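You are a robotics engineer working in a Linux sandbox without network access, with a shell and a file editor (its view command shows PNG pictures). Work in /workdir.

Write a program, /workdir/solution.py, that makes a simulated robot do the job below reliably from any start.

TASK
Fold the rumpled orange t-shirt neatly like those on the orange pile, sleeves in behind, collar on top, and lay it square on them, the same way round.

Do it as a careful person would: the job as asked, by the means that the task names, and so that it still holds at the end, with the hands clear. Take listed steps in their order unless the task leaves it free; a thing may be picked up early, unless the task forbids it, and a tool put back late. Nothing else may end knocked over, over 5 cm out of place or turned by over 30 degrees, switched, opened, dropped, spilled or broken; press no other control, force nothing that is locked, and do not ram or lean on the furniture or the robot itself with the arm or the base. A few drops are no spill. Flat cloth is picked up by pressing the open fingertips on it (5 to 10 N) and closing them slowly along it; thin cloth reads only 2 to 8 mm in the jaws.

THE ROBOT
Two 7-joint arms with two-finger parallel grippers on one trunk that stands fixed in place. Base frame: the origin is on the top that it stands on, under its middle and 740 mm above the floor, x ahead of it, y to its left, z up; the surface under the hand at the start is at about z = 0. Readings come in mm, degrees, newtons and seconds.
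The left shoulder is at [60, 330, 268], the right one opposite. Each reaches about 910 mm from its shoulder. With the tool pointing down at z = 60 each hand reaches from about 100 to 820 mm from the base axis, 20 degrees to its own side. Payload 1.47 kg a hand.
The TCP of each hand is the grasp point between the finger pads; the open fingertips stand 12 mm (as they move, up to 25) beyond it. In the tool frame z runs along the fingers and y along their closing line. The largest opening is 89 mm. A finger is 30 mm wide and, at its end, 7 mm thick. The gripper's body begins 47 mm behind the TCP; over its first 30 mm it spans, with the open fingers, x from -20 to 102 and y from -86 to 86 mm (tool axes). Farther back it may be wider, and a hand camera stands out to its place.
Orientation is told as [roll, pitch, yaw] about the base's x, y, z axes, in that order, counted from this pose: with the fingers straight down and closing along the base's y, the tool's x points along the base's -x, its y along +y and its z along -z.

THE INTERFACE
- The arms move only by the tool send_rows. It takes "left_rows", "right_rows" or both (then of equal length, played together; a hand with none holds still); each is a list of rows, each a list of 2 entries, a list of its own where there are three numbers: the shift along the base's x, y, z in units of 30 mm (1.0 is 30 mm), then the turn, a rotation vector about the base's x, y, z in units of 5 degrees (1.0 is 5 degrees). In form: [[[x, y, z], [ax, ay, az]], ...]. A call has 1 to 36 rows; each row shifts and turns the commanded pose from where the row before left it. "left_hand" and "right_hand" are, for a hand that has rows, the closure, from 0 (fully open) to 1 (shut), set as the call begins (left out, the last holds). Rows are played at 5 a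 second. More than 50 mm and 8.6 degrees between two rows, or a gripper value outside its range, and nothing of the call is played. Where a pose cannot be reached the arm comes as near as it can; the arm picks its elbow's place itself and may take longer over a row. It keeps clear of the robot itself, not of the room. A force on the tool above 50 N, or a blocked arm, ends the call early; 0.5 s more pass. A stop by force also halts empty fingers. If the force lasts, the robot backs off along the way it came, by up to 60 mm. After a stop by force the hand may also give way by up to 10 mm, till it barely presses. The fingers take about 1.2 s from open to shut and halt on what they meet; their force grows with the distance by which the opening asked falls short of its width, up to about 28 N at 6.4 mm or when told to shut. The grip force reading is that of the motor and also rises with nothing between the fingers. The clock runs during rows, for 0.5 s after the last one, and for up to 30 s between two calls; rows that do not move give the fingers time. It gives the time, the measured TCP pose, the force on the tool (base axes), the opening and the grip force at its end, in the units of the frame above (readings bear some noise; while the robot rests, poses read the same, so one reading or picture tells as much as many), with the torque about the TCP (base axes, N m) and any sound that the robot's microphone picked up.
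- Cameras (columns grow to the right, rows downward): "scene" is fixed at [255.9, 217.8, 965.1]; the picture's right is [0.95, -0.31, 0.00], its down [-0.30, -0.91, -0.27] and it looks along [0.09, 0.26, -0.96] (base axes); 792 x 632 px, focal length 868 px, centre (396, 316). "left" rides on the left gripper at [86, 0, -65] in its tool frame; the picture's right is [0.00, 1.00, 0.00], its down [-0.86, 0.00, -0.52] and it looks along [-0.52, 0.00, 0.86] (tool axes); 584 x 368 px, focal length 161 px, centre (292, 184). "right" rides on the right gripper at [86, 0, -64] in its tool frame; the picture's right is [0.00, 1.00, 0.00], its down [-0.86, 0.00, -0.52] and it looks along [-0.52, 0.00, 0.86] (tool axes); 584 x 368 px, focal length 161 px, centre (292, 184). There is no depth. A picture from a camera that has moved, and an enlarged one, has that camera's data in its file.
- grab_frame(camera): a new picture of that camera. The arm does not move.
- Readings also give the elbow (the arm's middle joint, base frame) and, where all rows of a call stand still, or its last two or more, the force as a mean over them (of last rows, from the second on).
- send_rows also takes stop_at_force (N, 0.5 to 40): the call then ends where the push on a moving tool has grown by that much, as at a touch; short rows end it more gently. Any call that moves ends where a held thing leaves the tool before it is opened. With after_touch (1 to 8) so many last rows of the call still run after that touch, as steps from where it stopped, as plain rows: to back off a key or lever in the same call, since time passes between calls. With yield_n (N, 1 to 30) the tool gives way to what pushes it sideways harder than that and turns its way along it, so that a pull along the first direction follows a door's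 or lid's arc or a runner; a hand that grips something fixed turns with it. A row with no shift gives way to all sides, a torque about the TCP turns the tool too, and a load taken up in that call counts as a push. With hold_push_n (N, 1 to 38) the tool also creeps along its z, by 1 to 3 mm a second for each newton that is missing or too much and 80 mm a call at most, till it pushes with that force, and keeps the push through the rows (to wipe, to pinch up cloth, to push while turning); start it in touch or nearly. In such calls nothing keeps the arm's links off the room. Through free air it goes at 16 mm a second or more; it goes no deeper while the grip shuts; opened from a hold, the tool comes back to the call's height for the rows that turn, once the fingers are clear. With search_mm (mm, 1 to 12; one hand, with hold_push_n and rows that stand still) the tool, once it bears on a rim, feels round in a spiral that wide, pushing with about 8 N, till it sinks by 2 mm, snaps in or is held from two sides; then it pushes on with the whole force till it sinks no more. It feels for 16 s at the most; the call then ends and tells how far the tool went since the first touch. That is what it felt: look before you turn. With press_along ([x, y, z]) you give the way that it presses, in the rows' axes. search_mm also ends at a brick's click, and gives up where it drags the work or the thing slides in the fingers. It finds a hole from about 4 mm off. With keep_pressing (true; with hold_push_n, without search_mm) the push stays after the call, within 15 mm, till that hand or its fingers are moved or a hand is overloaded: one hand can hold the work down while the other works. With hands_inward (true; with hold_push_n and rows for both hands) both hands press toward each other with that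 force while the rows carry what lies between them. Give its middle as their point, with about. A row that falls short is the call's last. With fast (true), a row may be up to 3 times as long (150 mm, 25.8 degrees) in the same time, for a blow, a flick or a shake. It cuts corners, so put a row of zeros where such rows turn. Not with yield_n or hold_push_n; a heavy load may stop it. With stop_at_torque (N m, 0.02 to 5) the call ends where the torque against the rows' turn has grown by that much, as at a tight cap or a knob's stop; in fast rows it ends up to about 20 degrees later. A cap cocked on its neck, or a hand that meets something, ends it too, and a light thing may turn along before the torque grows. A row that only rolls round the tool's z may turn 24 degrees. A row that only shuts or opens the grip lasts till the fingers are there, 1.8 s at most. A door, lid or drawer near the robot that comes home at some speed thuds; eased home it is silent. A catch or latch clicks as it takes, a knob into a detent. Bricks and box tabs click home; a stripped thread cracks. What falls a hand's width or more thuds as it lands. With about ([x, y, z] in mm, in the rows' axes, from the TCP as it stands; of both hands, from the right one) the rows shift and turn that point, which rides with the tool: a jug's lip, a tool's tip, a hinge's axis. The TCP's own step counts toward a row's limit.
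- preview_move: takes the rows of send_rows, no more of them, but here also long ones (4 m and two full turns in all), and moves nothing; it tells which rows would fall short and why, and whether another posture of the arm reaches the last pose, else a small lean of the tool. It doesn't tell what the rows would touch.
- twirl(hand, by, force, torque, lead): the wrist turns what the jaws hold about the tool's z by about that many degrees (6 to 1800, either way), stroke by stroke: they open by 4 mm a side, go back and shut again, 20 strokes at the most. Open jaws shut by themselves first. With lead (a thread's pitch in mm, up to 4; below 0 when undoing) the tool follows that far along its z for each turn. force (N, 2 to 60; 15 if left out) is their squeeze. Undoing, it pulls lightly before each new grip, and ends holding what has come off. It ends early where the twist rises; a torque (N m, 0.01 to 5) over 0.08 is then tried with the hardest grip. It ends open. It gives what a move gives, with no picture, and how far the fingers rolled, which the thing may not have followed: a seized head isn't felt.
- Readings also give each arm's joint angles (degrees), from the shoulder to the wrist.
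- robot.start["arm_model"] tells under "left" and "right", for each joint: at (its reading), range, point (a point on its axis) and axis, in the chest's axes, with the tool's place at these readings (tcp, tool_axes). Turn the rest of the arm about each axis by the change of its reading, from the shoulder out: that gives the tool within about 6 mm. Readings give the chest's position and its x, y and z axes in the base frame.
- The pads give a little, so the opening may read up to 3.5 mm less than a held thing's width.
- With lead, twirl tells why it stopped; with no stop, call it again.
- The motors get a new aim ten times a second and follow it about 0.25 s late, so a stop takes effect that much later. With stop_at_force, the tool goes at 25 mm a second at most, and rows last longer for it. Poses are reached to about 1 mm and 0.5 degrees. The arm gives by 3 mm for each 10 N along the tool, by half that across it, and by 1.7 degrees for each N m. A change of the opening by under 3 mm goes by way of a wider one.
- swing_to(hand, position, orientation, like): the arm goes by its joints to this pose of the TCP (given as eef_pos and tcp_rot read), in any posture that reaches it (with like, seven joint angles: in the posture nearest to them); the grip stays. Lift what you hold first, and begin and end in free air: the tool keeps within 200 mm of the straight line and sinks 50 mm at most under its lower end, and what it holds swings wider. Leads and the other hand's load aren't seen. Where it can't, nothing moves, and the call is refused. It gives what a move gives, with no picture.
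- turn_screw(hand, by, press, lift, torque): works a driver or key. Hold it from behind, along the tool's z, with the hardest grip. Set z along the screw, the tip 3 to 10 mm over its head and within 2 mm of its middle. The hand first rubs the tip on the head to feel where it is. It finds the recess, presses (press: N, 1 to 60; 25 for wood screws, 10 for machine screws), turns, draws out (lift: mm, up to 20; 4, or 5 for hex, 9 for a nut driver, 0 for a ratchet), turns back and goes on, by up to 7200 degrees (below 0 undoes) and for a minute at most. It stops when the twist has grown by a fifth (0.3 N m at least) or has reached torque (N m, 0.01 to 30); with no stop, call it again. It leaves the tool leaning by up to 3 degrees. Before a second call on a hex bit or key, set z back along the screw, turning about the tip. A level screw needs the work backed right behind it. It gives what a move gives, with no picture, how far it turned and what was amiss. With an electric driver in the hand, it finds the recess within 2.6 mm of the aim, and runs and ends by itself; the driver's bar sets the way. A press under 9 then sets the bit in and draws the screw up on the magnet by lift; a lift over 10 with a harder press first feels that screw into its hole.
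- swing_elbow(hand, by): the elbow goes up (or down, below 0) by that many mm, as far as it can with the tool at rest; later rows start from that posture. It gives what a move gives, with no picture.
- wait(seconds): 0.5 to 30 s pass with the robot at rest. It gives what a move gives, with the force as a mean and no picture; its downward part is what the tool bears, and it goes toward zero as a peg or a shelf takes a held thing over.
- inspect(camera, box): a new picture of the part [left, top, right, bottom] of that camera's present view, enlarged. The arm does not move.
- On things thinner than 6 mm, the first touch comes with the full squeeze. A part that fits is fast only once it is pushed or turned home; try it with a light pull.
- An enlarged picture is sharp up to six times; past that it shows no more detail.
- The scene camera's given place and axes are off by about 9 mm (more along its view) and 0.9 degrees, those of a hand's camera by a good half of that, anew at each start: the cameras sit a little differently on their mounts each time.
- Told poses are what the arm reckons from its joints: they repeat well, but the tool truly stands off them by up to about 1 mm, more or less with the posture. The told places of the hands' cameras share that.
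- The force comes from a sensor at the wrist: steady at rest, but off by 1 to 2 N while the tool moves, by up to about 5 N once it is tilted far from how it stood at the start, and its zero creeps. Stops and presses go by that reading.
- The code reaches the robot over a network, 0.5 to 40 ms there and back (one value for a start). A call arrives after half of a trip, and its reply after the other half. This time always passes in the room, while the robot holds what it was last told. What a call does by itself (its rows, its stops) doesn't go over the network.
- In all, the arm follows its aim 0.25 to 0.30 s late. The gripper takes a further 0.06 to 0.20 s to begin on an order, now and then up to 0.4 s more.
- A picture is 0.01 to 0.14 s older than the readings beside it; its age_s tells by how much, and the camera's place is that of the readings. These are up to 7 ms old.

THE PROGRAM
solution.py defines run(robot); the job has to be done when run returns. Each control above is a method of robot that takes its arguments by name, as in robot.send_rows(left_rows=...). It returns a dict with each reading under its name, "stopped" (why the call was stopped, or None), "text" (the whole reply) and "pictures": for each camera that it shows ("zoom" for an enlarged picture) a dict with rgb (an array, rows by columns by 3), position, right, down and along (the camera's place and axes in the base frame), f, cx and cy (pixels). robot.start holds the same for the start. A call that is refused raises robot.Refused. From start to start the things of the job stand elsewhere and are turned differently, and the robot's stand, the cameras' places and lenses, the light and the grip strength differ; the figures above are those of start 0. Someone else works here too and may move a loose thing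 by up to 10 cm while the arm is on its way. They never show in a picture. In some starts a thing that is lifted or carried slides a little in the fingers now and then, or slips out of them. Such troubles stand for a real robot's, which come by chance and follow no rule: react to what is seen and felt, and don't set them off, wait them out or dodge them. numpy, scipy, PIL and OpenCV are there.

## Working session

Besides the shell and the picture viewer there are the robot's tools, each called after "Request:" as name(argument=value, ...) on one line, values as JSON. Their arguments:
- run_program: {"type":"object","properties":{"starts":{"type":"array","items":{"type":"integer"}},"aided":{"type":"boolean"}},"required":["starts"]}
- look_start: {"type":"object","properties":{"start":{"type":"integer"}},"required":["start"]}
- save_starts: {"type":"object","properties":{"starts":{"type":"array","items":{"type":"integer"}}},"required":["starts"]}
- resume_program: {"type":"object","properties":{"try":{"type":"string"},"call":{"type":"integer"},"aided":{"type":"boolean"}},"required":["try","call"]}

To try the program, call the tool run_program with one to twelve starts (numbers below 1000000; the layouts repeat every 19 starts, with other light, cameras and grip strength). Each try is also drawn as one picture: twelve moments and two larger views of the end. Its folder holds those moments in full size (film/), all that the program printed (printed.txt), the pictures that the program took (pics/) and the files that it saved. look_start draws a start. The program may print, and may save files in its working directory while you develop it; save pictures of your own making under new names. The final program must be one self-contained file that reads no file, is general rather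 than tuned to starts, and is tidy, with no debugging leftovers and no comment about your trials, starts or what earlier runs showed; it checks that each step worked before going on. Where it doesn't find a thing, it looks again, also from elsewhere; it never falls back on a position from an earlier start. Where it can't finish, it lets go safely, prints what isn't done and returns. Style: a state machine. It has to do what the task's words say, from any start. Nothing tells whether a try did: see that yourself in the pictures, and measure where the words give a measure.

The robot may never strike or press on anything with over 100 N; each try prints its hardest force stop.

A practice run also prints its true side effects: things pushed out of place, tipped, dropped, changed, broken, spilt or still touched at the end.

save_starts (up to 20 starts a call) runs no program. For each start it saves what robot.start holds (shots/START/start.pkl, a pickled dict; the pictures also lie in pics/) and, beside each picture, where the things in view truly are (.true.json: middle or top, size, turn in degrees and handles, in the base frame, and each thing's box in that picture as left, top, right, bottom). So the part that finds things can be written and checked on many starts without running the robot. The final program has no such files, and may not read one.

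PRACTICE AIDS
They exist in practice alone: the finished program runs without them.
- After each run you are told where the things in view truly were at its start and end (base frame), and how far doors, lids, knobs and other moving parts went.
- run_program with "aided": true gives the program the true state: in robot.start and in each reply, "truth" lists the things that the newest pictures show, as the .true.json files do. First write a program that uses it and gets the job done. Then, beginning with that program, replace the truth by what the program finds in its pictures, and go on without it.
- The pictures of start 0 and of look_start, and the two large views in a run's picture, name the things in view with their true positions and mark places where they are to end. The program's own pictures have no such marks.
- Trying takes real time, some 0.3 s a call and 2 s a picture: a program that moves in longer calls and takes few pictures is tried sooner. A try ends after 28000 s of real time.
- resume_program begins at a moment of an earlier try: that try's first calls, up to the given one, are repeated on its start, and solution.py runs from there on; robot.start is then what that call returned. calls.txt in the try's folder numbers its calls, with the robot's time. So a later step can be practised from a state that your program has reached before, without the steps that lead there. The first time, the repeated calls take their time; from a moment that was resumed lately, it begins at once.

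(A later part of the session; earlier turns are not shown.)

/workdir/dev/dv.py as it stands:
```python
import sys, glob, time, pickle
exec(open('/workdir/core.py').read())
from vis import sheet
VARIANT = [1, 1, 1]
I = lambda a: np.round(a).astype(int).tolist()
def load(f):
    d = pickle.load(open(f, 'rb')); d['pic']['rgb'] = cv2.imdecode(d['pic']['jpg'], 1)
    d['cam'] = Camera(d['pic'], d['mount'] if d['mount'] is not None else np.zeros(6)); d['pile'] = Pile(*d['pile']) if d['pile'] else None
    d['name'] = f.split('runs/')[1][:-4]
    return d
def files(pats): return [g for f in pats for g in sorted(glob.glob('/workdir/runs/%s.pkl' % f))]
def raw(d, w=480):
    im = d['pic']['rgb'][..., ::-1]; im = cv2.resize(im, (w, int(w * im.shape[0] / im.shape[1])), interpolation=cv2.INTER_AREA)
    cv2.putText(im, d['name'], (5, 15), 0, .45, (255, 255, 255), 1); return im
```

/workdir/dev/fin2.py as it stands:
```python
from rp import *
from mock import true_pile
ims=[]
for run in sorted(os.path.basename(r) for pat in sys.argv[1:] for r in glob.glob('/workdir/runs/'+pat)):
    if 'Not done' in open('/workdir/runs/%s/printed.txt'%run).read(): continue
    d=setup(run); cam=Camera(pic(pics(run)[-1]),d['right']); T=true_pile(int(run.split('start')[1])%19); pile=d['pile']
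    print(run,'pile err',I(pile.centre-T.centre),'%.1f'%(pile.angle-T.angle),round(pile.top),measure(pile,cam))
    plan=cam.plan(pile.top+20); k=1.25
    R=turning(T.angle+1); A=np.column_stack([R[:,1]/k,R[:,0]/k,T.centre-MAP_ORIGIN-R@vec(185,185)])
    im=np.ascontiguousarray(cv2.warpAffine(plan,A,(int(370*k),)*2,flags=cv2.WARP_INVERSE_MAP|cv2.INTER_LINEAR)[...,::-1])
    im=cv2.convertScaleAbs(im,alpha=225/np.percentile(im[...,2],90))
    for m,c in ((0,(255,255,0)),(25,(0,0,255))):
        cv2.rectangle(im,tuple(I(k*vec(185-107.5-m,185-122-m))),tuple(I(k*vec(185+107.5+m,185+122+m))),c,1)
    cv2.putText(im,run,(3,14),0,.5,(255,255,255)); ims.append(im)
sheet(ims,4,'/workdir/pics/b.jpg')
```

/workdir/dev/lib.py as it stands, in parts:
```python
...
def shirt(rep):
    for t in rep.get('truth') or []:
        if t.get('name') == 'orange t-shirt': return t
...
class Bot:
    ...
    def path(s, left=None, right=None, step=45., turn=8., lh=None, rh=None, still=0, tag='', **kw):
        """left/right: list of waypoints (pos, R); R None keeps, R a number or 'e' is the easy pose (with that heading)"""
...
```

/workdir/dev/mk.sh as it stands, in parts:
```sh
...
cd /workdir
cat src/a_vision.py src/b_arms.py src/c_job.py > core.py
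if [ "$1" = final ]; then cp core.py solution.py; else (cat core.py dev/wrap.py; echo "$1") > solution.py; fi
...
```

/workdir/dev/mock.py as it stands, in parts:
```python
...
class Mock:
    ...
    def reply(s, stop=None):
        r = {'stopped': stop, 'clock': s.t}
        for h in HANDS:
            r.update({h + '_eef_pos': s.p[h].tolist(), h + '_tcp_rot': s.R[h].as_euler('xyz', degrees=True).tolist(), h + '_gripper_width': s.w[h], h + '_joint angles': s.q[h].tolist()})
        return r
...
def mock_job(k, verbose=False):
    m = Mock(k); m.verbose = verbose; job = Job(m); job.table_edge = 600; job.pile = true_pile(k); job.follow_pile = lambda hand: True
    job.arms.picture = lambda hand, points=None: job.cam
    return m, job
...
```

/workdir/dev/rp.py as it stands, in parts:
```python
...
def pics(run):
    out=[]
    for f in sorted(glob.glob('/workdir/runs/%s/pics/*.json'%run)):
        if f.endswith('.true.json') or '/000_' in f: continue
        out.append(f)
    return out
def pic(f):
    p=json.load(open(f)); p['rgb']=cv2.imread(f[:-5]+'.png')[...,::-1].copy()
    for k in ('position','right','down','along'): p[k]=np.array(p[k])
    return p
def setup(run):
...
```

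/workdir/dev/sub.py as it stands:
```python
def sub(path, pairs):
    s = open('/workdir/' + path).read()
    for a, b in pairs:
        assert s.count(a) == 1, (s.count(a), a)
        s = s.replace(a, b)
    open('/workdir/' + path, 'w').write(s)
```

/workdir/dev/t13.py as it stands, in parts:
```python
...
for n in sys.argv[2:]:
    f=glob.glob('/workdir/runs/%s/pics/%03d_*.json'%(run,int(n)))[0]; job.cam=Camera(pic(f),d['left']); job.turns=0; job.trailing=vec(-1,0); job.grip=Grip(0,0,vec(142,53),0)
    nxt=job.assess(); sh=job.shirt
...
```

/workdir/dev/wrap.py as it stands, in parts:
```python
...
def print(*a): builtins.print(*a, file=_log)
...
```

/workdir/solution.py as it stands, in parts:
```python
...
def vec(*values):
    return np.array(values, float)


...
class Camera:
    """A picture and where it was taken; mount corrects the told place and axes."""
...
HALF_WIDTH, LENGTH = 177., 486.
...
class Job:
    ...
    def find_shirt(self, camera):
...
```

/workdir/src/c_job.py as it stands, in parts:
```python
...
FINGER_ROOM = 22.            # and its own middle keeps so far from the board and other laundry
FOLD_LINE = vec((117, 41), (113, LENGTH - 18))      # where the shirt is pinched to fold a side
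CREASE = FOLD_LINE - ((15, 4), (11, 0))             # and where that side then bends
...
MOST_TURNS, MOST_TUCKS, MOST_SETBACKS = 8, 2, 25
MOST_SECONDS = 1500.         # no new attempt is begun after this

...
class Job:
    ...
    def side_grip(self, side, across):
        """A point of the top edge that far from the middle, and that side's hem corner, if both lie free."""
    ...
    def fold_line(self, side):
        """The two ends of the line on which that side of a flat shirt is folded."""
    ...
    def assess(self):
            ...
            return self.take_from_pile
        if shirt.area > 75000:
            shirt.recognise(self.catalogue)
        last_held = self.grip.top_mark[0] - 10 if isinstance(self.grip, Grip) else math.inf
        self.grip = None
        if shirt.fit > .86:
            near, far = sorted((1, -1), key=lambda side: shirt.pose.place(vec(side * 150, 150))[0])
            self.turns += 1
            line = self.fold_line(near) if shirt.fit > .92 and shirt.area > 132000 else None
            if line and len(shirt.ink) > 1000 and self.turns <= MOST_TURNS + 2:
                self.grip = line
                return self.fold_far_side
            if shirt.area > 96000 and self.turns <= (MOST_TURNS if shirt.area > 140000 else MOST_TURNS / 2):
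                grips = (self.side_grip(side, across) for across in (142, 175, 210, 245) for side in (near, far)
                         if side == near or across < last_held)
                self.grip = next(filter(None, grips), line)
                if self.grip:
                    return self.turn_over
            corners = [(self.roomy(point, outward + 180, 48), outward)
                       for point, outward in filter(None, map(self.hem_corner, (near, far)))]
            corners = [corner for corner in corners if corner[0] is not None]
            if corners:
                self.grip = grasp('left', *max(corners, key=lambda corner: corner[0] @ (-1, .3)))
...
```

```bash
cd /workdir && cp -r src src_1530 && cp solution.py dev/solution_049.py && cd dev && cat > t14.py <<'E'
from rp import *
from mock import *
Mock.swing_to=lambda s,**k: s.reply()
run=sys.argv[1]; d=setup(run); m,job=mock_job(int(run.split('start')[1])%19); job.pile=d['pile']; job.table_edge=d['edge']
out=[]
for f in pics(run):
    import json
    j=pic(f)
    if np.linalg.norm(np.array(j['position'])[:2]-(437,499))>160 or j['position'][2]<560 or j['f']<200: continue
    sh,_=job.find_shirt(Camera(j,d['left']))
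    if sh is None: continue
    out.append('%s:%dk%s'%(os.path.basename(f)[:3],sh.area/1000,'u' if len(sh.ink)>1000 else ''))
print(run,' '.join(out))
E
nproc; ls ../runs | grep ^049 | xargs -P 4 -n 1 python3 t14.py
```

```text
2
049_start106 035:31k 060:112k 086:121k 101:141ku 115:162k 129:162ku 142:144k 153:76k
049_start103 040:30k 081:115ku 096:122ku 111:133k 125:158ku 139:153k 153:156ku 167:139k 177:74k
049_start102 038:30k 078:77k 102:83k 132:79k 163:75ku 189:82k 216:85k 239:101k 257:156ku 272:137k 283:72k
049_start101 047:30k 094:119ku 109:134ku 124:148k 143:148ku 159:132k 165:132k 191:95k 220:97k 234:146ku 250:149k 267:151ku 283:135k 294:71k
049_start108 017:5k 040:31k 065:113k 090:115k 105:141ku 119:158k 134:158ku 148:143k 158:77k
049_start110 035:29k 076:117ku 094:131ku 108:134k 123:159ku 137:139k 147:75k
049_start113 041:30k 081:125ku 098:134ku 113:163k 127:156ku 141:155k 156:154ku 170:136k 180:73k
049_start96 037:30k 078:120k 102:113ku 116:141k 131:154ku 145:140k 155:74k
049_start98 037:29k 078:118ku 093:127ku 108:165k 122:154ku 137:136k 147:71k
049_start107 015:14k 045:30k 086:93ku 113:81k 122:82k 145:100k 167:106k 189:107k 203:145k 215:144ku 228:134k 233:134k 255:112k 275:62k 307:108k 328:105k 348:106k 368:112k 381:146ku 394:153k 405:146ku 419:152k 430:143ku 443:131k 448:131k 468:101k 481:142ku 494:128k 499:128k 510:144ku 523:146k 535:144ku 547:141k 559:135ku 580:106k 600:104k 621:100k 632:93k 652:117k
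049_start97 015:2k 039:29k 079:112ku 094:142ku 109:155k 124:154ku 138:138k 148:76k 199:75k 220:96k 233:159k 246:153ku 259:131k 265:131k 285:118k 298:154ku 311:137k 321:73k
049_start99 015:6k 039:30k 093:104k 107:142k 121:152ku 136:137k 146:75k
```

```bash
cd /workdir && python3 - <<'E'
import sys; sys.path.insert(0,'dev')
from sub import sub
sub('src/c_job.py', [
("MOST_SECONDS = 1500.         #", "MOST_SECONDS = 2100.         #"),
("FOLD_LINE = vec((117, 41), (113, LENGTH - 18))      # where",
 "SMOOTH_AREA = 146000         # a shirt that covers less lies in pleats\n"
 "TOP_MARKS = (142, 175, 210, 245)                    # where its top edge may be held, from shoulder to sleeve\n"
 "FOLD_LINE = vec((117, 41), (113, LENGTH - 18))      # where"),
("""            line = self.fold_line(near) if shirt.fit > .92 and shirt.area > 132000 else None
""",
"""            smooth = shirt.area > SMOOTH_AREA * (1 if self.turns < MOST_TURNS else .9)
            line = self.fold_line(near) if shirt.fit > .92 and smooth else None
"""),
("""            if shirt.area > 96000 and self.turns <= (MOST_TURNS if shirt.area > 140000 else MOST_TURNS / 2):
                grips = (self.side_grip(side, across) for across in (142, 175, 210, 245) for side in (near, far)
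""",
"""            if shirt.area > 96000 and self.turns <= (MOST_TURNS if shirt.area > 125000 else MOST_TURNS / 2):
                stalled = self.turns > 2 and shirt.area < 1.03 * SMOOTH_AREA and last_held < TOP_MARKS[1]
                marks = TOP_MARKS[::-1] if stalled else TOP_MARKS      # hung from a sleeve, it loses its pleats
                grips = (self.side_grip(side, across) for across in marks for side in (near, far)
"""),
])
E
dev/mk.sh final; python3 dev/unused.py; awk 'length>120' solution.py | wc -l; cd dev; sed -e 's/job.turns=0/job.turns=3/' t13.py > t15.py; python3 t15.py 049_start107 215 233 381 405 430 448 481 499 510 523 535 547 559; python3 t15.py 049_start101 124 143 165;  python3 t15.py 049_start110 108; python3 t15.py 049_start103 111; python3 t15.py 049_start97 265
```

```text
built
never read: {'__init__': 112, '__doc__': 158, '_': 225}
undefined: set()
0
215 144881 0.97 turn_over [[273, 378], [300, 651], [245, 116], [164, 420]] near [142, 175, 210, 245] far [] | strip c122 [313, 355, 301, 307, 319, 327] 
233 134261 0.93 turn_over [[264, 391], [297, 650], [245, 116], [164, 436]] near [142, 175, 210, 245] far [] | strip c122 [274, 331, 283, 270, 286, 297] [28, 492]
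381 146346 0.97 turn_over [[277, 376], [287, 653], [245, 116], [164, 452]] near [142, 175, 210, 245] far [] | strip c142 [328, 353, 315, 326, 338, 261] 
405 146307 0.97 turn_over [[260, 389], [288, 650], [245, 116], [164, 432]] near [142, 175, 210, 245] far [] | strip c125 [335, 342, 316, 331, 345, 259] 
430 143685 0.97 turn_over [[274, 377], [294, 649], [245, 116], [164, 448]] near [142, 175, 210, 245] far [] | strip c124 [318, 347, 311, 325, 339, 271] 
448 131362 0.92 turn_over [[266, 349], [272, 652], [245, 116], [164, 452]] near [142, 175, 210, 245] far [142] | strip c131 [271, 320, 283, 288, 293, 293] [31, 469]
481 142396 0.95 turn_over [[244, 397], [327, 648], [245, 116], [164, 428]] near [142, 175, 210, 245] far [142, 175] | strip c83 [335, 363, 341, 304, 304, 222] 
499 128666 0.94 turn_over [[242, 370], [284, 649], [245, 116], [164, 432]] near [142, 175, 210, 245] far [] | strip c106 [269, 334, 271, 250, 257, 262] [17, 495]
510 144535 0.96 turn_over [[268, 380], [289, 649], [245, 116], [164, 468]] near [142, 175, 210, 245] far [] | strip c136 [316, 358, 306, 318, 334, 264] 
523 146505 0.95 turn_over [[271, 371], [296, 650], [245, 116], [164, 448]] near [142, 175, 210, 245] far [142] | strip c130 [300, 369, 313, 296, 318, 328] [38, 487]
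535 144329 0.95 turn_over [[276, 353], [289, 653], [245, 116], [164, 460]] near [142, 175, 210, 245] far [] | strip c126 [320, 361, 301, 310, 325, 253] 
547 141752 0.94 turn_over [[276, 386], [294, 650], [245, 116], [164, 460]] near [142, 175, 210, 245] far [] | strip c134 [291, 361, 308, 294, 320, 283] [30, 482]
559 135913 0.93 turn_over [[286, 369], [297, 641], [245, 116], [164, 468]] near [142, 175, 210, 245] far [] | strip c130 [300, 354, 298, 301, 325, 220] 
124 148300 0.97 turn_over [[209, 249], [259, 603], [245, 116], [164, 468]] near [142, 175, 210, 245] far [142, 175, 210, 245] | strip c62 [375, 326, 334, 342, 350, 226] [20, 417]
143 148506 0.97 fold_far_side [[416, 209], [324, 631], [102, 37], [102, 468]] near [142, 175, 210, 245] far [] | strip c70 [367, 329, 306, 312, 318, 231] 
165 132551 0.97 turn_over [[256, 307], [283, 646], [245, 116], [164, 468]] near [142, 175, 210, 245] far [] | strip c74 [297, 329, 266, 269, 274, 281] [14, 492]
108 134207 0.98 turn_over [[234, 254], [311, 601], [245, 116], [164, 468]] near [210, 245] far [] | strip c62 [377, 320, 320, 322, 229, 309] [13, 392]
111 133616 0.97 turn_over [[234, 300], [328, 640], [245, 116], [164, 464]] near [142, 210, 245] far [142, 175, 210, 245] | strip c76 [375, 334, 298, 291, 285, 212] [3, 419]
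265 131261 0.96 turn_over [[255, 337], [277, 649], [245, 116], [164, 460]] near [142, 175, 210, 245] far [] | strip c100 [288, 330, 270, 266, 275, 282] [29, 489]
```

```bash
cd /workdir && grep -h -A1 -E '== turn_over' runs/048_*/log.txt runs/045_*/log.txt | grep grip | sed 's/ \+/ /g' | python3 -c "
import sys,re,math
R=[]
for l in sys.stdin:
    g=eval(re.match(r' grip (\[.*\])',l)[1]); R.append((round(math.hypot(g[0][0]-60,g[0][1]-330)),g))
for r in sorted(R)[:32]: print(r)
"; cat dev/t12.py; sed -n 1,257p src/b_arms.py
```

```text
(177, [[236, 345], [288, 640], [245, 116], [164, 468]])
(179, [[226, 263], [294, 601], [245, 116], [164, 468]])
(179, [[229, 272], [291, 652], [142, 53], [164, 448]])
(181, [[239, 301], [305, 646], [142, 53], [164, 400]])
(184, [[237, 281], [310, 646], [142, 53], [164, 444]])
(186, [[244, 360], [319, 643], [245, 116], [164, 448]])
(189, [[248, 307], [349, 651], [102, 37], [102, 408]])
(190, [[245, 287], [275, 626], [245, 116], [164, 468]])
(190, [[248, 354], [289, 616], [245, 116], [164, 468]])
(198, [[240, 248], [278, 644], [142, 53], [164, 468]])
(201, [[254, 383], [579, 123], [142, 53], [164, 468]])
(203, [[262, 314], [262, 661], [142, 53], [164, 460]])
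(204, [[264, 323], [371, 725], [98, 56], [98, 468]])
(210, [[268, 302], [487, 618], [142, 53], [164, 468]])
(211, [[265, 381], [580, 109], [142, 53], [164, 468]])
(211, [[269, 359], [578, 121], [142, 53], [164, 468]])
(212, [[264, 387], [577, 125], [142, 53], [164, 468]])
(213, [[269, 287], [351, 630], [210, 94], [164, 468]])
(214, [[274, 325], [526, 640], [142, 53], [164, 468]])
(215, [[263, 401], [580, 118], [142, 53], [164, 468]])
(217, [[252, 228], [260, 571], [210, 94], [164, 468]])
(219, [[267, 401], [573, 117], [142, 53], [164, 468]])
(220, [[259, 237], [261, 648], [142, 53], [164, 468]])
(220, [[272, 390], [534, 674], [142, 53], [164, 468]])
(220, [[273, 384], [531, 703], [142, 53], [164, 468]])
(220, [[278, 299], [532, 606], [142, 53], [164, 468]])
(220, [[280, 326], [530, 649], [142, 53], [164, 468]])
(221, [[248, 213], [280, 552], [245, 116], [164, 468]])
(221, [[265, 413], [571, 132], [142, 53], [164, 468]])
(221, [[280, 346], [518, 674], [142, 53], [164, 468]])
(221, [[280, 348], [533, 646], [142, 53], [164, 468]])
(223, [[283, 325], [535, 634], [142, 53], [164, 468]])
from mock import *
Mock.swing_to=lambda s,**k: s.reply()
for f,g in (('048_start88/082_assess_left',[[272,390],[534,674]]),('048_start88/082_assess_left',[[236,345],[288,640]]),('048_start88/082_assess_left',[[226,263],[294,601]]),('048_start88/082_assess_left',[[244,360],[319,643]]),('048_start88/082_assess_left',[[280,326],[530,649]]),('048_start88/082_assess_left',[[264,387],[577,125]])):
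  for new in (0,1):
    d=load(files([f])[0]); m,job=mock_job(12); job.pile=d['pile']; job.cam=d['cam']; job.look()
    if not new: job.by_left_shoulder=lambda: False
    job.grip=Grip(vec(*g[0]),vec(*g[1]),vec(142,53),vec(164,468))
    m.worst={}
    orig=m.links
    near=[]
    def links(h):
        if h=='right':
            R=m.R[h].as_matrix()*(-1,1,-1); p=m.p[h]
            box=np.array([p+R@vec(x,y,z) for x in np.linspace(-20,102,6) for y in (-86,86) for z in (-47,-77,-110)])
            near.append(np.linalg.norm(box-SHOULDER['left'],axis=1).min())
        return orig(h)
    m.links=links
    try: job.turn_over()
    except Setback as e: print('SETBACK',e)
    print(g,new,m.worst,'body to shoulder %.0f'%min(near),'%.1fs'%m.t)


# ------------------------------------------------------------------ the arms

SHOULDER = {'left': vec(60, 330, 268), 'right': vec(60, -330, 268)}
FULL_OPENING = 89.
EMPTY = 1.                   # jaws that read less hold nothing
ELBOW_LIMIT = -88.           # the wall stands not far behind this x
STILL = [[0, 0, 0], [0, 0, 0]]

Aim = namedtuple('Aim', 'tip heading tilt roll', defaults=(0., 0.))
Aim.__doc__ = """Where the fingertips go. The jaws close across the heading; tilt swings the fingers
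along it and is changed as reach demands; roll swings them to its left."""


class Setback(Exception):
    """A step did not work out, and the job has to be taken up again from a fresh look."""


class Hopeless(Exception):
    """The job cannot be finished."""


def azimuth(hand, point):
    return bearing(np.asarray(point)[:2] - SHOULDER[hand][:2])


def span(hand, point):
    return dist(np.asarray(point)[:2], SHOULDER[hand][:2])


def tool_axes(heading, tilt, roll):
    angles = np.stack(np.broadcast_arrays(heading, roll, np.negative(tilt)), -1)
    return Rotation.from_euler('ZXY', angles, degrees=True).as_matrix() * (1, -1, -1)


def tip_offset(axes):
    """From the TCP to the lowest edge of the nearly shut fingertips."""
    return 23 * axes[..., 2] - 12 * axes[..., 0] * np.clip(6 * axes[..., 2:, 0], -1, 1)


def tool_pose(hand, aim):
    """TCP and axes for an aim, tilted so that the arm neither stretches out nor backs its elbow into the wall."""
    tilts = aim.tilt + np.arange(-70., 71.)
    axes = tool_axes(aim.heading, tilts, aim.roll)
    tcps, fingers = aim.tip - tip_offset(axes), axes[..., 2]
    flange = tcps - 247 * fingers - SHOULDER[hand]
    aside = flange - fingers * (flange * fingers).sum(1, keepdims=True)
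    wrist = flange - 76 * aside / np.linalg.norm(aside, axis=1, keepdims=True)
    reach = np.linalg.norm(wrist, axis=1)
    upper_arm = np.degrees(np.arctan2(np.hypot(wrist[:, 0], wrist[:, 1]), wrist[:, 2])
                           - np.arccos(np.clip((298 ** 2 + reach ** 2 - 351 ** 2) / (2 * 298 * reach), -1, 1)))
    backmost = np.interp(azimuth(hand, aim.tip), (30, 55), (-22, -33)) if hand == 'right' else -22
    cost = (abs(tilts - aim.tilt) + 3 * np.maximum(0, reach - 606) + 10 * np.maximum(0, backmost - upper_arm)
            + np.maximum(0, 190 - reach))
    best = int(np.argmin(cost))
    return tcps[best], axes[best]


def blend(a, b, share):
    return Aim(*(p + share * (q - p) for p, q in zip(a, b)))


class Linkage:
    """One arm's joints, to foresee where its elbow drifts as it follows rows with the least joint motion."""

    def __init__(self, model, chest, outward):
        self.outward = outward
        self.zero, self.axes = np.array(model['at']), np.array(model['axis'])
        self.points = np.vstack([model['point'], model['tcp']]) + chest

    def posed(self, angles):
        axes, points = self.axes.copy(), self.points.copy()
        for joint, angle in enumerate(angles - self.zero):
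            turn = Rotation.from_rotvec(axes[joint] * angle, degrees=True).as_matrix()
            axes[joint:] = axes[joint:] @ turn.T
            points[joint:] = points[joint] + (points[joint:] - points[joint]) @ turn.T
        return axes, points

    def step(self, angles, row):
        axes, points = self.posed(angles)
        jacobian = np.vstack([np.cross(axes, points[7] - points[:7]).T / 1000, axes.T])
        return np.degrees(np.linalg.pinv(jacobian, .01) @ vec(*np.multiply(row[0], .03), *np.radians(row[1]) * 5))

    def follow(self, angles, rows):
        """After each row: the elbow's x, and how far it hangs outward of the line from shoulder to wrist."""
        angles = np.array(angles, float)
        for row in rows:
            angles += self.step(angles + self.step(angles, row) / 2, row)
            shoulder, elbow, wrist = self.posed(angles)[1][[1, 3, 5]]
            yield elbow[0], (elbow - shoulder)[:2] @ unit(bearing(wrist - shoulder) + self.outward)

    def safe_rows(self, angles, rows):
        """How many of the rows can be played before the elbow nears the wall or hangs far to one side."""
        for count, (x, aside) in enumerate(self.follow(angles, rows)):
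            if not -80 < aside < 150 or x < (-65 if abs(aside) > 25 else ELBOW_LIMIT):
                return count
        return len(rows)


class Arms:
    """Both arms, with their grippers and cameras."""

    def __init__(self, robot):
        self.robot, self.readings = robot, dict(robot.start)
        self.shut = set()
        self.mount = {hand: np.zeros(6) for hand in HANDS}
        self.first = {hand: (robot.start['pictures'][hand], *self.pose(hand)) for hand in HANDS}
        self.linkage = {hand: Linkage(robot.start['arm_model'][hand], robot.start['chest position'], outward)
                        for hand, outward in zip(HANDS, (90, -90))}

    def pose(self, hand):
        turn = Rotation.from_euler('xyz', self.readings[hand + '_tcp_rot'], degrees=True).as_matrix()
        return vec(*self.readings[hand + '_eef_pos']), turn * (-1, 1, -1)

    def aim(self, hand):
        tcp, axes = self.pose(hand)
        heading, roll, pitch = Rotation.from_matrix(axes * (1, -1, -1)).as_euler('ZXY', degrees=True)
        return Aim(tcp + tip_offset(axes), wrap(heading, azimuth(hand, tcp)), -pitch, roll)

    def tip(self, hand):
        return self.aim(hand).tip

    def shifted(self, hand, *offsets):
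        """Aims at these offsets from where the hand is now."""
        aim = self.aim(hand)
        return [aim._replace(tip=aim.tip + offset) for offset in offsets]

    def holds(self, hand):
        return hand in self.shut and self.readings[hand + '_gripper_width'] > EMPTY

    def check_holds(self):
        for hand in sorted(self.shut):
            if not self.holds(hand):
                raise Setback(f'the cloth slipped from the {hand} hand')

    def send(self, rows, openings=None, **options):
        """Play rows, as many calls as it takes; gives why they stopped early, if they did."""
        for hand, opening in (openings or {}).items():
            options[hand + '_hand'] = 1 - opening / FULL_OPENING
            (self.shut.discard if opening else self.shut.add)(hand)
        done, total = 0, len(next(iter(rows.values())))
        while done < total:
            count = min(36, total - done)
            if 'hold_push_n' not in options:
                count = min(self.clear_elbow(hand, r[done:done + count]) for hand, r in rows.items())
            reply = self.robot.send_rows(**{hand + '_rows': r[done:done + count] for hand, r in rows.items()},
                                         **options)
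            self.readings.update(reply)
            if reply['stopped']:
                return reply['stopped']
            done += count
        return None

    def clear_elbow(self, hand, rows):
        """Swing the elbow up if the rows would soon take it astray; gives how many may then be played."""
        linkage, joints = self.linkage[hand], hand + '_joint angles'
        count = linkage.safe_rows(self.readings[joints], rows)
        if count < min(len(rows), 4) and rows[0] != STILL:
            self.readings.update(self.robot.swing_elbow(hand=hand, by=120))
            count = linkage.safe_rows(self.readings[joints], rows)
            backmost = min(x for x, _ in linkage.follow(self.readings[joints], rows[:2]))
            if backmost < min(ELBOW_LIMIT, self.readings[hand + '_elbow'][0] - 6):
                raise Setback(f'the {hand} elbow would come too near the wall')
        return max(count, min(len(rows), 2))

    def rows_for(self, ways, pace):
        aims = {hand: self.aim(hand) for hand in ways}
        poses = {hand: self.pose(hand) for hand in ways}
        rows = {hand: [] for hand in ways}
        for leg in zip(*ways.values()):
            goals = dict(zip(ways, leg))
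            count = max(math.ceil(max(dist(goals[hand].tip, aims[hand].tip) / pace,
                                      dist(goals[hand][1:], aims[hand][1:]) / 8, 1)) for hand in ways)
            for share in np.arange(1, count + 1) / count:
                reached = {hand: tool_pose(hand, blend(aims[hand], goals[hand], share)) for hand in ways}
                steps = {hand: (reached[hand][0] - poses[hand][0],
                                Rotation.from_matrix(reached[hand][1] @ poses[hand][1].T).as_rotvec(degrees=True))
                         for hand in ways}
                parts = max(math.ceil(max(np.linalg.norm(shift) / 49, np.linalg.norm(turn) / 8.5, 1))
                            for shift, turn in steps.values())
                for hand, (shift, turn) in steps.items():
                    rows[hand] += [[(shift / parts / 30).tolist(), (turn / parts / 5).tolist()]] * parts
                poses = reached
            aims = goals
        return rows

    def move(self, pace=42, rest=0, openings=None, **ways):
        """Take each hand through its list of aims, pace mm to a row, and check that it all went well."""
        rows = {hand: r + [STILL] * rest for hand, r in self.rows_for(ways, pace).items()}
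        stopped = self.send(rows, openings)
        self.check_holds()
        for hand, way in ways.items():
            if dist(self.tip(hand), way[-1].tip) > 15:
                raise Setback(f'the {hand} hand fell short: {stopped}')

    def upright(self, hand, point):
        """Joint angles that turn the arm toward the point with its elbow straight up."""
        first = azimuth(hand, point) * float(self.linkage[hand].axes[0, 2])
        return [first, 0, 0, 90, 0, 90, self.readings[hand + '_joint angles'][6]]

    def wound_up(self, hand):
        return abs(self.readings[hand + '_joint angles'][0] - self.upright(hand, self.tip(hand))[0]) > 28

    def swing(self, hand, aim):
        """Go by the joints to the aim, with the elbow up; the arm stays if there is no way."""
        tcp, axes = tool_pose(hand, aim)
        turn = Rotation.from_matrix(axes * (-1, 1, -1)).as_euler('xyz', degrees=True)
        try:
            self.readings.update(self.robot.swing_to(hand=hand, position=tcp.tolist(), orientation=turn.tolist(),
                                                     like=self.upright(hand, tcp)))
        except self.robot.Refused as refusal:
            print(f'the {hand} arm cannot swing: {refusal}')

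    def open(self, hands, opening):
        self.send({hand: [STILL] for hand in hands}, dict.fromkeys(hands, opening))

    def pinch(self, opening=38, push=6, **spots):
        """Press the open fingertips on the cloth at each aim, and close them along it."""
        ways = {}
        for hand, spot in spots.items():
            fingers = tool_pose(hand, spot)[1][:, 2]
            ways[hand] = [spot._replace(tip=spot.tip + offset) for offset in (30 * UP - 70 * fingers, 40 * UP, 9 * UP)]
        self.move(openings=dict.fromkeys(spots, opening), **ways)
        pressing = {'hold_push_n': push, 'press_along': [0, 0, -1]}
        self.send({hand: [STILL] * (5 if push < 8 else 8) for hand in spots}, **pressing)
        self.send({hand: [STILL] for hand in spots}, dict.fromkeys(spots, 0), **pressing)
        for hand in spots:
            if not self.holds(hand):
                raise Setback(f'the {hand} hand caught no cloth')

    def stretch(self, most, slack):
        """Draw the hands apart until the cloth is taut; gives their distance, less the slack."""
        along = self.tip('left') - self.tip('right')
        along /= np.linalg.norm(along)
        ways = {'left': self.shifted('left', along * most / 2), 'right': self.shifted('right', -along * most / 2)}
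        self.send(self.rows_for(ways, 4), stop_at_force=1.6)
        self.check_holds()
        return dist(self.tip('left'), self.tip('right')) - slack

    def release(self, away, hands=HANDS, opening=24):
        """Let go of cloth that lies on something, and back off without lifting it."""
        self.open(hands, opening)
        self.move(pace=30, **{hand: self.shifted(hand, at(8 * away, 12), at(22 * away, 80)) for hand in hands})

    def picture(self, hand, points=None):
        """A picture by that hand's camera, enlarged to the points if any are given."""
        if points is None:
            return Camera(self.robot.grab_frame(camera=hand)['pictures'][hand], self.mount[hand])
        first, first_tcp, first_axes = self.first[hand]
        tcp, axes = self.pose(hand)
        pixels = Camera(first).project(first_tcp + (np.asarray(points) - tcp) @ axes @ first_axes.T)
        size = vec(*first['rgb'].shape[1::-1])
        low = np.clip(pixels.min(0), 0, size - 40)
        box = [*low, *np.clip(pixels.max(0), low + 40, size)]
        reply = self.robot.inspect(camera=hand, box=[int(edge) for edge in box])
        return Camera(reply['pictures']['zoom'], self.mount[hand])
```

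Request:
run_program(starts=[114,115,116,119,120,123,124,126,128,129,130,131])

```text
start 114: the program ran to its end; ended at 636 s after 252 calls; force stops 0; side effects: none; picture: runs/050_start114/film.png
truly, at the start (base frame, mm): orange t-shirt middle [392.0, 481.0, 35.0], its own corners (two of the hem, then the upper outer ends) [[397.0, 562.0, 2.0], [415.0, 486.0, 1.0], [294.0, 464.0, 1.0], [465.0, 542.0, 3.0]], the middle of its top edge [339.0, 390.0, 2.0], 17% lying open; folded orange t-shirt middle [322.0, 55.0, 40.0], turned 77.0 degrees; folded orange t-shirt middle [312.0, 58.0, 19.0], turned 74.0 degrees; shirt board middle [316.0, 54.0, 5.0], turned 76.0 degrees; red terry cloth middle [223.0, 747.0, 20.0], its own corners [[233.0, 721.0, 3.0], [119.0, 722.0, 3.0], [110.0, 750.0, 3.0], [306.0, 680.0, 3.0]], 26% lying open
truly, at the end (base frame, mm): orange t-shirt middle [333.0, 52.0, 64.0], its own corners (two of the hem, then the upper outer ends) [[229.0, 58.0, 55.0], [224.0, 122.0, 52.0], [283.0, 18.0, 75.0], [339.0, 88.0, 55.0]], the middle of its top edge [209.0, 71.0, 53.0], 26% lying open; folded orange t-shirt middle [322.0, 55.0, 40.0], turned 77.0 degrees; folded orange t-shirt middle [312.0, 58.0, 19.0], turned 74.0 degrees; shirt board middle [316.0, 54.0, 5.0], turned 76.0 degrees
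spread: the cloth slipped from the left hand
The shirt lies folded on the pile.

start 115: the program ran to its end; ended at 294 s after 129 calls; force stops 0; side effects: none; picture: runs/050_start115/film.png
truly, at the start (base frame, mm): orange t-shirt middle [392.0, 481.0, 35.0], its own corners (two of the hem, then the upper outer ends) [[397.0, 562.0, 2.0], [415.0, 486.0, 1.0], [294.0, 464.0, 1.0], [465.0, 542.0, 3.0]], the middle of its top edge [339.0, 390.0, 2.0], 17% lying open; folded orange t-shirt middle [346.0, -26.0, 40.0], turned 114.0 degrees; folded orange t-shirt middle [338.0, -35.0, 19.0], turned 111.0 degrees; shirt board middle [342.0, -30.0, 5.0], turned 113.0 degrees
truly, at the end (base frame, mm): orange t-shirt middle [354.0, -18.0, 63.0], its own corners (two of the hem, then the upper outer ends) [[263.0, -63.0, 55.0], [227.0, -31.0, 52.0], [345.0, -81.0, 73.0], [336.0, 31.0, 51.0]], the middle of its top edge [246.0, -82.0, 60.0], 27% lying open; folded orange t-shirt middle [346.0, -26.0, 40.0], turned 114.0 degrees; folded orange t-shirt middle [338.0, -35.0, 19.0], turned 111.0 degrees; shirt board middle [342.0, -30.0, 5.0], turned 113.0 degrees
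The shirt lies folded on the pile.

start 116: the program ran to its end; ended at 725 s after 298 calls; force stops 0; side effects: none; picture: runs/050_start116/film.png
truly, at the start (base frame, mm): orange t-shirt middle [392.0, 481.0, 35.0], its own corners (two of the hem, then the upper outer ends) [[397.0, 562.0, 2.0], [415.0, 486.0, 1.0], [294.0, 464.0, 1.0], [465.0, 542.0, 3.0]], the middle of its top edge [339.0, 390.0, 2.0], 17% lying open; folded orange t-shirt middle [315.0, 50.0, 40.0], turned 113.0 degrees; folded orange t-shirt middle [307.0, 40.0, 19.0], turned 110.0 degrees; shirt board middle [311.0, 45.0, 5.0], turned 112.0 degrees; red terry cloth middle [223.0, 747.0, 20.0], its own corners [[233.0, 721.0, 3.0], [119.0, 722.0, 3.0], [110.0, 750.0, 3.0], [306.0, 680.0, 3.0]], 26% lying open
truly, at the end (base frame, mm): orange t-shirt middle [321.0, 57.0, 63.0], its own corners (two of the hem, then the upper outer ends) [[233.0, -4.0, 55.0], [182.0, 76.0, 50.0], [318.0, 10.0, 72.0], [293.0, 96.0, 51.0]], the middle of its top edge [207.0, -1.0, 55.0], 28% lying open; folded orange t-shirt middle [315.0, 50.0, 40.0], turned 113.0 degrees; folded orange t-shirt middle [307.0, 40.0, 19.0], turned 110.0 degrees; shirt board middle [311.0, 45.0, 5.0], turned 112.0 degrees
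check: it lies off the pile and it lies askew
The shirt lies folded on the pile.

start 119: the program ran to its end; ended at 2145 s after 847 calls; force stops 0; side effects: none; picture: runs/050_start119/film.png
truly, at the start (base frame, mm): orange t-shirt middle [392.0, 481.0, 35.0], its own corners (two of the hem, then the upper outer ends) [[397.0, 562.0, 2.0], [415.0, 486.0, 1.0], [294.0, 464.0, 1.0], [465.0, 542.0, 3.0]], the middle of its top edge [339.0, 390.0, 2.0], 17% lying open; folded orange t-shirt middle [358.0, 83.0, 40.0], turned 101.0 degrees; folded orange t-shirt middle [347.0, 71.0, 19.0], turned 98.0 degrees; shirt board middle [353.0, 80.0, 5.0], turned 99.0 degrees; red terry cloth middle [223.0, 747.0, 20.0], its own corners [[233.0, 721.0, 3.0], [119.0, 722.0, 3.0], [110.0, 750.0, 3.0], [305.0, 680.0, 3.0]], 26% lying open
truly, at the end (base frame, mm): orange t-shirt middle [495.0, 380.0, 10.0], its own corners (two of the hem, then the upper outer ends) [[541.0, 633.0, 14.0], [407.0, 467.0, 17.0], [513.0, 169.0, 14.0], [287.0, 418.0, 2.0]], the middle of its top edge [479.0, 217.0, 16.0], 48% lying open; folded orange t-shirt middle [358.0, 83.0, 40.0], turned 101.0 degrees; folded orange t-shirt middle [347.0, 71.0, 19.0], turned 98.0 degrees; shirt board middle [353.0, 80.0, 5.0], turned 99.0 degrees
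fold_in_half: the crease does not run along the shirt
fold_in_half: the crease does not run along the shirt
Not done: the shirt does not lie neatly folded on the pile (it could not be spread out and folded in time).

start 120: the program ran to its end; ended at 290 s after 139 calls; force stops 0; side effects: none; picture: runs/050_start120/film.png
truly, at the start (base frame, mm): orange t-shirt middle [392.0, 481.0, 35.0], its own corners (two of the hem, then the upper outer ends) [[397.0, 562.0, 2.0], [415.0, 486.0, 1.0], [294.0, 464.0, 1.0], [465.0, 542.0, 3.0]], the middle of its top edge [339.0, 390.0, 2.0], 17% lying open; folded orange t-shirt middle [310.0, -67.0, 40.0], turned 63.0 degrees; folded orange t-shirt middle [300.0, -72.0, 19.0], turned 60.0 degrees; shirt board middle [304.0, -67.0, 5.0], turned 62.0 degrees; red terry cloth middle [223.0, 747.0, 20.0], its own corners [[233.0, 721.0, 3.0], [119.0, 722.0, 3.0], [110.0, 750.0, 3.0], [306.0, 680.0, 3.0]], 26% lying open
truly, at the end (base frame, mm): orange t-shirt middle [319.0, -71.0, 62.0], its own corners (two of the hem, then the upper outer ends) [[195.0, -70.0, 55.0], [252.0, 60.0, 52.0], [273.0, -86.0, 66.0], [331.0, -57.0, 56.0]], the middle of its top edge [205.0, -25.0, 55.0], 30% lying open; folded orange t-shirt middle [310.0, -67.0, 40.0], turned 63.0 degrees; folded orange t-shirt middle [300.0, -72.0, 19.0], turned 60.0 degrees; shirt board middle [304.0, -67.0, 5.0], turned 62.0 degrees
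The shirt lies folded on the pile.

start 123: the program ran to its end; ended at 312 s after 132 calls; force stops 0; side effects: none; picture: runs/050_start123/film.png
truly, at the start (base frame, mm): orange t-shirt middle [392.0, 481.0, 35.0], its own corners (two of the hem, then the upper outer ends) [[397.0, 562.0, 2.0], [415.0, 486.0, 1.0], [294.0, 464.0, 1.0], [465.0, 542.0, 3.0]], the middle of its top edge [339.0, 390.0, 2.0], 17% lying open; folded orange t-shirt middle [360.0, 47.0, 40.0], turned 65.0 degrees; folded orange t-shirt middle [350.0, 42.0, 19.0], turned 62.0 degrees; shirt board middle [354.0, 47.0, 5.0], turned 64.0 degrees
truly, at the end (base frame, mm): orange t-shirt middle [379.0, 38.0, 64.0], its own corners (two of the hem, then the upper outer ends) [[380.0, 3.0, 56.0], [325.0, 168.0, 52.0], [343.0, 23.0, 76.0], [394.0, 54.0, 51.0]], the middle of its top edge [264.0, 73.0, 52.0], 28% lying open; folded orange t-shirt middle [360.0, 47.0, 40.0], turned 65.0 degrees; folded orange t-shirt middle [350.0, 42.0, 19.0], turned 62.0 degrees; shirt board middle [354.0, 47.0, 5.0], turned 64.0 degrees
The shirt lies folded on the pile.

start 124: the program ran to its end; ended at 247 s after 112 calls; force stops 0; side effects: none; picture: runs/050_start124/film.png
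truly, at the start (base frame, mm): orange t-shirt middle [392.0, 481.0, 35.0], its own corners (two of the hem, then the upper outer ends) [[397.0, 562.0, 2.0], [415.0, 486.0, 1.0], [294.0, 464.0, 1.0], [465.0, 542.0, 3.0]], the middle of its top edge [339.0, 390.0, 2.0], 17% lying open; folded orange t-shirt middle [313.0, 30.0, 40.0], turned 110.0 degrees; folded orange t-shirt middle [304.0, 18.0, 19.0], turned 107.0 degrees; shirt board middle [308.0, 26.0, 5.0], turned 108.0 degrees
truly, at the end (base frame, mm): orange t-shirt middle [328.0, 40.0, 62.0], its own corners (two of the hem, then the upper outer ends) [[241.0, -7.0, 52.0], [189.0, 65.0, 52.0], [309.0, -20.0, 65.0], [311.0, 77.0, 53.0]], the middle of its top edge [209.0, -13.0, 52.0], 29% lying open; folded orange t-shirt middle [313.0, 30.0, 40.0], turned 110.0 degrees; shirt board middle [308.0, 26.0, 5.0], turned 108.0 degrees
The shirt lies folded on the pile.

start 126: the program ran to its end; ended at 318 s after 135 calls; force stops 0; side effects: none; picture: runs/050_start126/film.png
truly, at the start (base frame, mm): orange t-shirt middle [392.0, 481.0, 35.0], its own corners (two of the hem, then the upper outer ends) [[397.0, 562.0, 2.0], [415.0, 486.0, 1.0], [294.0, 464.0, 1.0], [465.0, 542.0, 3.0]], the middle of its top edge [339.0, 390.0, 2.0], 17% lying open; folded orange t-shirt middle [341.0, 109.0, 40.0], turned 82.0 degrees; folded orange t-shirt middle [331.0, 114.0, 19.0], turned 79.0 degrees; shirt board middle [335.0, 108.0, 5.0], turned 80.0 degrees; red terry cloth middle [223.0, 747.0, 20.0], its own corners [[233.0, 721.0, 3.0], [119.0, 722.0, 3.0], [110.0, 750.0, 3.0], [305.0, 680.0, 3.0]], 26% lying open
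truly, at the end (base frame, mm): orange t-shirt middle [351.0, 113.0, 62.0], its own corners (two of the hem, then the upper outer ends) [[236.0, 93.0, 52.0], [239.0, 179.0, 52.0], [320.0, 71.0, 67.0], [345.0, 146.0, 51.0]], the middle of its top edge [229.0, 125.0, 53.0], 28% lying open; folded orange t-shirt middle [341.0, 109.0, 40.0], turned 82.0 degrees; folded orange t-shirt middle [331.0, 114.0, 19.0], turned 79.0 degrees; shirt board middle [335.0, 108.0, 5.0], turned 80.0 degrees
The shirt lies folded on the pile.

start 128: the program ran to its end; ended at 318 s after 139 calls; force stops 0; side effects: none; picture: runs/050_start128/film.png
truly, at the start (base frame, mm): orange t-shirt middle [392.0, 481.0, 35.0], its own corners (two of the hem, then the upper outer ends) [[397.0, 562.0, 2.0], [415.0, 486.0, 1.0], [294.0, 464.0, 1.0], [465.0, 542.0, 3.0]], the middle of its top edge [339.0, 390.0, 2.0], 17% lying open; folded orange t-shirt middle [354.0, 48.0, 40.0], turned 107.0 degrees; folded orange t-shirt middle [345.0, 35.0, 19.0], turned 105.0 degrees; shirt board middle [350.0, 44.0, 5.0], turned 106.0 degrees; red terry cloth middle [223.0, 747.0, 20.0], its own corners [[233.0, 721.0, 3.0], [119.0, 722.0, 3.0], [110.0, 750.0, 3.0], [305.0, 680.0, 3.0]], 26% lying open
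truly, at the end (base frame, mm): orange t-shirt middle [363.0, 51.0, 63.0], its own corners (two of the hem, then the upper outer ends) [[267.0, -2.0, 55.0], [234.0, 66.0, 52.0], [331.0, -7.0, 66.0], [353.0, 98.0, 51.0]], the middle of its top edge [249.0, -3.0, 62.0], 28% lying open; folded orange t-shirt middle [354.0, 48.0, 40.0], turned 107.0 degrees; shirt board middle [350.0, 44.0, 5.0], turned 106.0 degrees
The shirt lies folded on the pile.

start 129: the program ran to its end; ended at 295 s after 129 calls; force stops 0; side effects: none; picture: runs/050_start129/film.png
truly, at the start (base frame, mm): orange t-shirt middle [392.0, 481.0, 35.0], its own corners (two of the hem, then the upper outer ends) [[397.0, 562.0, 2.0], [415.0, 486.0, 1.0], [294.0, 464.0, 1.0], [465.0, 542.0, 3.0]], the middle of its top edge [339.0, 390.0, 2.0], 17% lying open; folded orange t-shirt middle [349.0, 22.0, 40.0], turned 69.0 degrees; folded orange t-shirt middle [339.0, 19.0, 19.0], turned 66.0 degrees; shirt board middle [343.0, 21.0, 5.0], turned 67.0 degrees; red terry cloth middle [223.0, 747.0, 20.0], its own corners [[233.0, 721.0, 3.0], [119.0, 722.0, 3.0], [110.0, 750.0, 3.0], [306.0, 680.0, 3.0]], 26% lying open
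truly, at the end (base frame, mm): orange t-shirt middle [360.0, 19.0, 63.0], its own corners (two of the hem, then the upper outer ends) [[259.0, 30.0, 55.0], [270.0, 117.0, 53.0], [304.0, -4.0, 67.0], [379.0, 58.0, 52.0]], the middle of its top edge [235.0, 47.0, 60.0], 28% lying open; folded orange t-shirt middle [349.0, 22.0, 40.0], turned 69.0 degrees; folded orange t-shirt middle [339.0, 19.0, 19.0], turned 66.0 degrees; shirt board middle [343.0, 21.0, 5.0], turned 67.0 degrees
The shirt lies folded on the pile.

start 130: the program ran to its end; ended at 395 s after 168 calls; force stops 0; side effects: none; picture: runs/050_start130/film.png
truly, at the start (base frame, mm): orange t-shirt middle [392.0, 481.0, 35.0], its own corners (two of the hem, then the upper outer ends) [[397.0, 562.0, 2.0], [415.0, 486.0, 1.0], [294.0, 464.0, 1.0], [465.0, 542.0, 3.0]], the middle of its top edge [339.0, 390.0, 2.0], 17% lying open; folded orange t-shirt middle [314.0, 72.0, 40.0], turned 115.0 degrees; folded orange t-shirt middle [306.0, 64.0, 19.0], turned 112.0 degrees; shirt board middle [310.0, 67.0, 5.0], turned 114.0 degrees; red terry cloth middle [223.0, 747.0, 20.0], its own corners [[233.0, 721.0, 3.0], [119.0, 722.0, 3.0], [110.0, 750.0, 3.0], [305.0, 680.0, 3.0]], 26% lying open
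truly, at the end (base frame, mm): orange t-shirt middle [321.0, 77.0, 64.0], its own corners (two of the hem, then the upper outer ends) [[248.0, -12.0, 55.0], [186.0, 89.0, 53.0], [311.0, 31.0, 74.0], [318.0, 96.0, 57.0]], the middle of its top edge [210.0, 11.0, 50.0], 29% lying open; folded orange t-shirt middle [314.0, 72.0, 40.0], turned 115.0 degrees; folded orange t-shirt middle [306.0, 64.0, 19.0], turned 112.0 degrees; shirt board middle [310.0, 67.0, 5.0], turned 114.0 degrees
The shirt lies folded on the pile.

start 131: the program ran to its end; ended at 324 s after 141 calls; force stops 0; side effects: none; picture: runs/050_start131/film.png
truly, at the start (base frame, mm): orange t-shirt middle [392.0, 481.0, 35.0], its own corners (two of the hem, then the upper outer ends) [[397.0, 562.0, 2.0], [415.0, 486.0, 1.0], [294.0, 464.0, 1.0], [465.0, 542.0, 3.0]], the middle of its top edge [339.0, 390.0, 2.0], 17% lying open; folded orange t-shirt middle [356.0, 93.0, 40.0], turned 93.0 degrees; folded orange t-shirt middle [347.0, 87.0, 19.0], turned 90.0 degrees; shirt board middle [351.0, 90.0, 5.0], turned 91.0 degrees; red terry cloth middle [223.0, 747.0, 20.0], its own corners [[233.0, 721.0, 3.0], [119.0, 722.0, 3.0], [110.0, 750.0, 3.0], [306.0, 680.0, 3.0]], 26% lying open
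truly, at the end (base frame, mm): orange t-shirt middle [369.0, 95.0, 62.0], its own corners (two of the hem, then the upper outer ends) [[259.0, 71.0, 52.0], [238.0, 154.0, 59.0], [335.0, 48.0, 66.0], [382.0, 129.0, 55.0]], the middle of its top edge [248.0, 71.0, 61.0], 29% lying open; folded orange t-shirt middle [356.0, 93.0, 40.0], turned 93.0 degrees; folded orange t-shirt middle [347.0, 87.0, 19.0], turned 90.0 degrees; shirt board middle [351.0, 90.0, 5.0], turned 91.0 degrees
The shirt lies folded on the pile.
```

```bash
cd /workdir/dev && timeout 300 python3 fin2.py '050_*'; cat seq.py; ls ../runs/050_start119/pics/*.json | wc -l; grep -il -E 'touch|stopped|force' ../runs/050_*/calls.txt | head; head -5 ../runs/050_start119/calls.txt | cut -c1-200
```

```text
050_start114 pile err [0, 0] -0.0 49 score 0.95 shift [-1, 7] turn 3.0 body [103, 96] reach [105, 103] ends [125, 130] tuft [103, 103, 8] rect [208, 252]
050_start115 pile err [0, 2] -1.2 40 score 0.95 shift [-5, -2] turn 3.0 body [95, 98] reach [100, 109] ends [129, 133] tuft [99, 109, 11] rect [204, 258]
050_start116 pile err [-1, 1] -0.2 51 score 0.97 shift [-6, -5] turn 3.0 body [98, 107] reach [102, 115] ends [127, 130] tuft [-95, 115, 8] rect [218, 254]
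050_start120 pile err [-2, 0] 0.3 61 score 0.95 shift [-6, -1] turn 4.5 body [112, 112] reach [116, 121] ends [125, 128] tuft [-82, 121, 9] rect [243, 244]
050_start123 pile err [-1, 1] 0.2 52 score 0.96 shift [2, 3] turn 6.0 body [109, 102] reach [111, 111] ends [109, 127] tuft [97, 111, 9] rect [223, 234]
050_start124 pile err [-1, 1] -1.4 44 score 0.97 shift [-6, -6] turn 3.0 body [99, 106] reach [102, 115] ends [122, 134] tuft [-79, 115, 9] rect [222, 248]
050_start126 pile err [-1, 2] -0.5 50 score 0.95 shift [-9, -1] turn 0.0 body [102, 112] reach [107, 119] ends [127, 122] tuft [-93, 119, 7] rect [227, 249]
050_start128 pile err [1, 0] -0.2 46 score 0.95 shift [-7, -1] turn 3.0 body [101, 102] reach [103, 106] ends [128, 130] tuft [-99, 106, 4] rect [209, 256]
050_start129 pile err [0, 1] -0.6 48 score 0.97 shift [-6, -6] turn 4.5 body [100, 104] reach [103, 109] ends [125, 130] tuft [-91, 109, 5] rect [213, 253]
050_start130 pile err [-1, 3] -0.6 51 score 0.96 shift [-12, 7] turn 4.5 body [104, 104] reach [112, 113] ends [127, 129] tuft [74, 113, 9] rect [220, 252]
050_start131 pile err [1, 2] -1.0 50 score 0.95 shift [1, -9] turn 3.0 body [102, 110] reach [108, 116] ends [122, 130] tuft [-63, -108, 6] rect [225, 246]
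from rp import *
run=sys.argv[1]; a,b=int(sys.argv[2]),int(sys.argv[3]); k=float(sys.argv[4]) if len(sys.argv)>4 else .42
d=setup(run); ims=[]
T={int(l.split()[0]):float(l.split()[1]) for l in open('/workdir/runs/%s/calls.txt'%run)}
for f in pics(run)[12:]:
    n=int(os.path.basename(f)[:3]); p=json.load(open(f))
    if not a<=n<=b or p['position'][2]<600: continue
    plan=Camera(pic(f),d['left']).plan(3)
    im=np.ascontiguousarray(plan[480:1200,170:650].transpose(1,0,2)[...,::-1]); im=cv2.resize(im,None,fx=k,fy=k,interpolation=cv2.INTER_AREA)
    im=cv2.convertScaleAbs(im,alpha=215/np.percentile(im[...,2],90))
    cv2.putText(im,'%d %.0fs'%(n,T.get(n-1,0)),(2,12),0,.45,(255,255,255)); ims.append(im)
sheet(ims,int(2100/(720*k)),'/workdir/pics/b.jpg'); print(len(ims))
143
1 4.9 s send_rows
2 6.0 s send_rows
3 6.1 s grab_frame
4 7.5 s send_rows
5 7.5 s inspect
```

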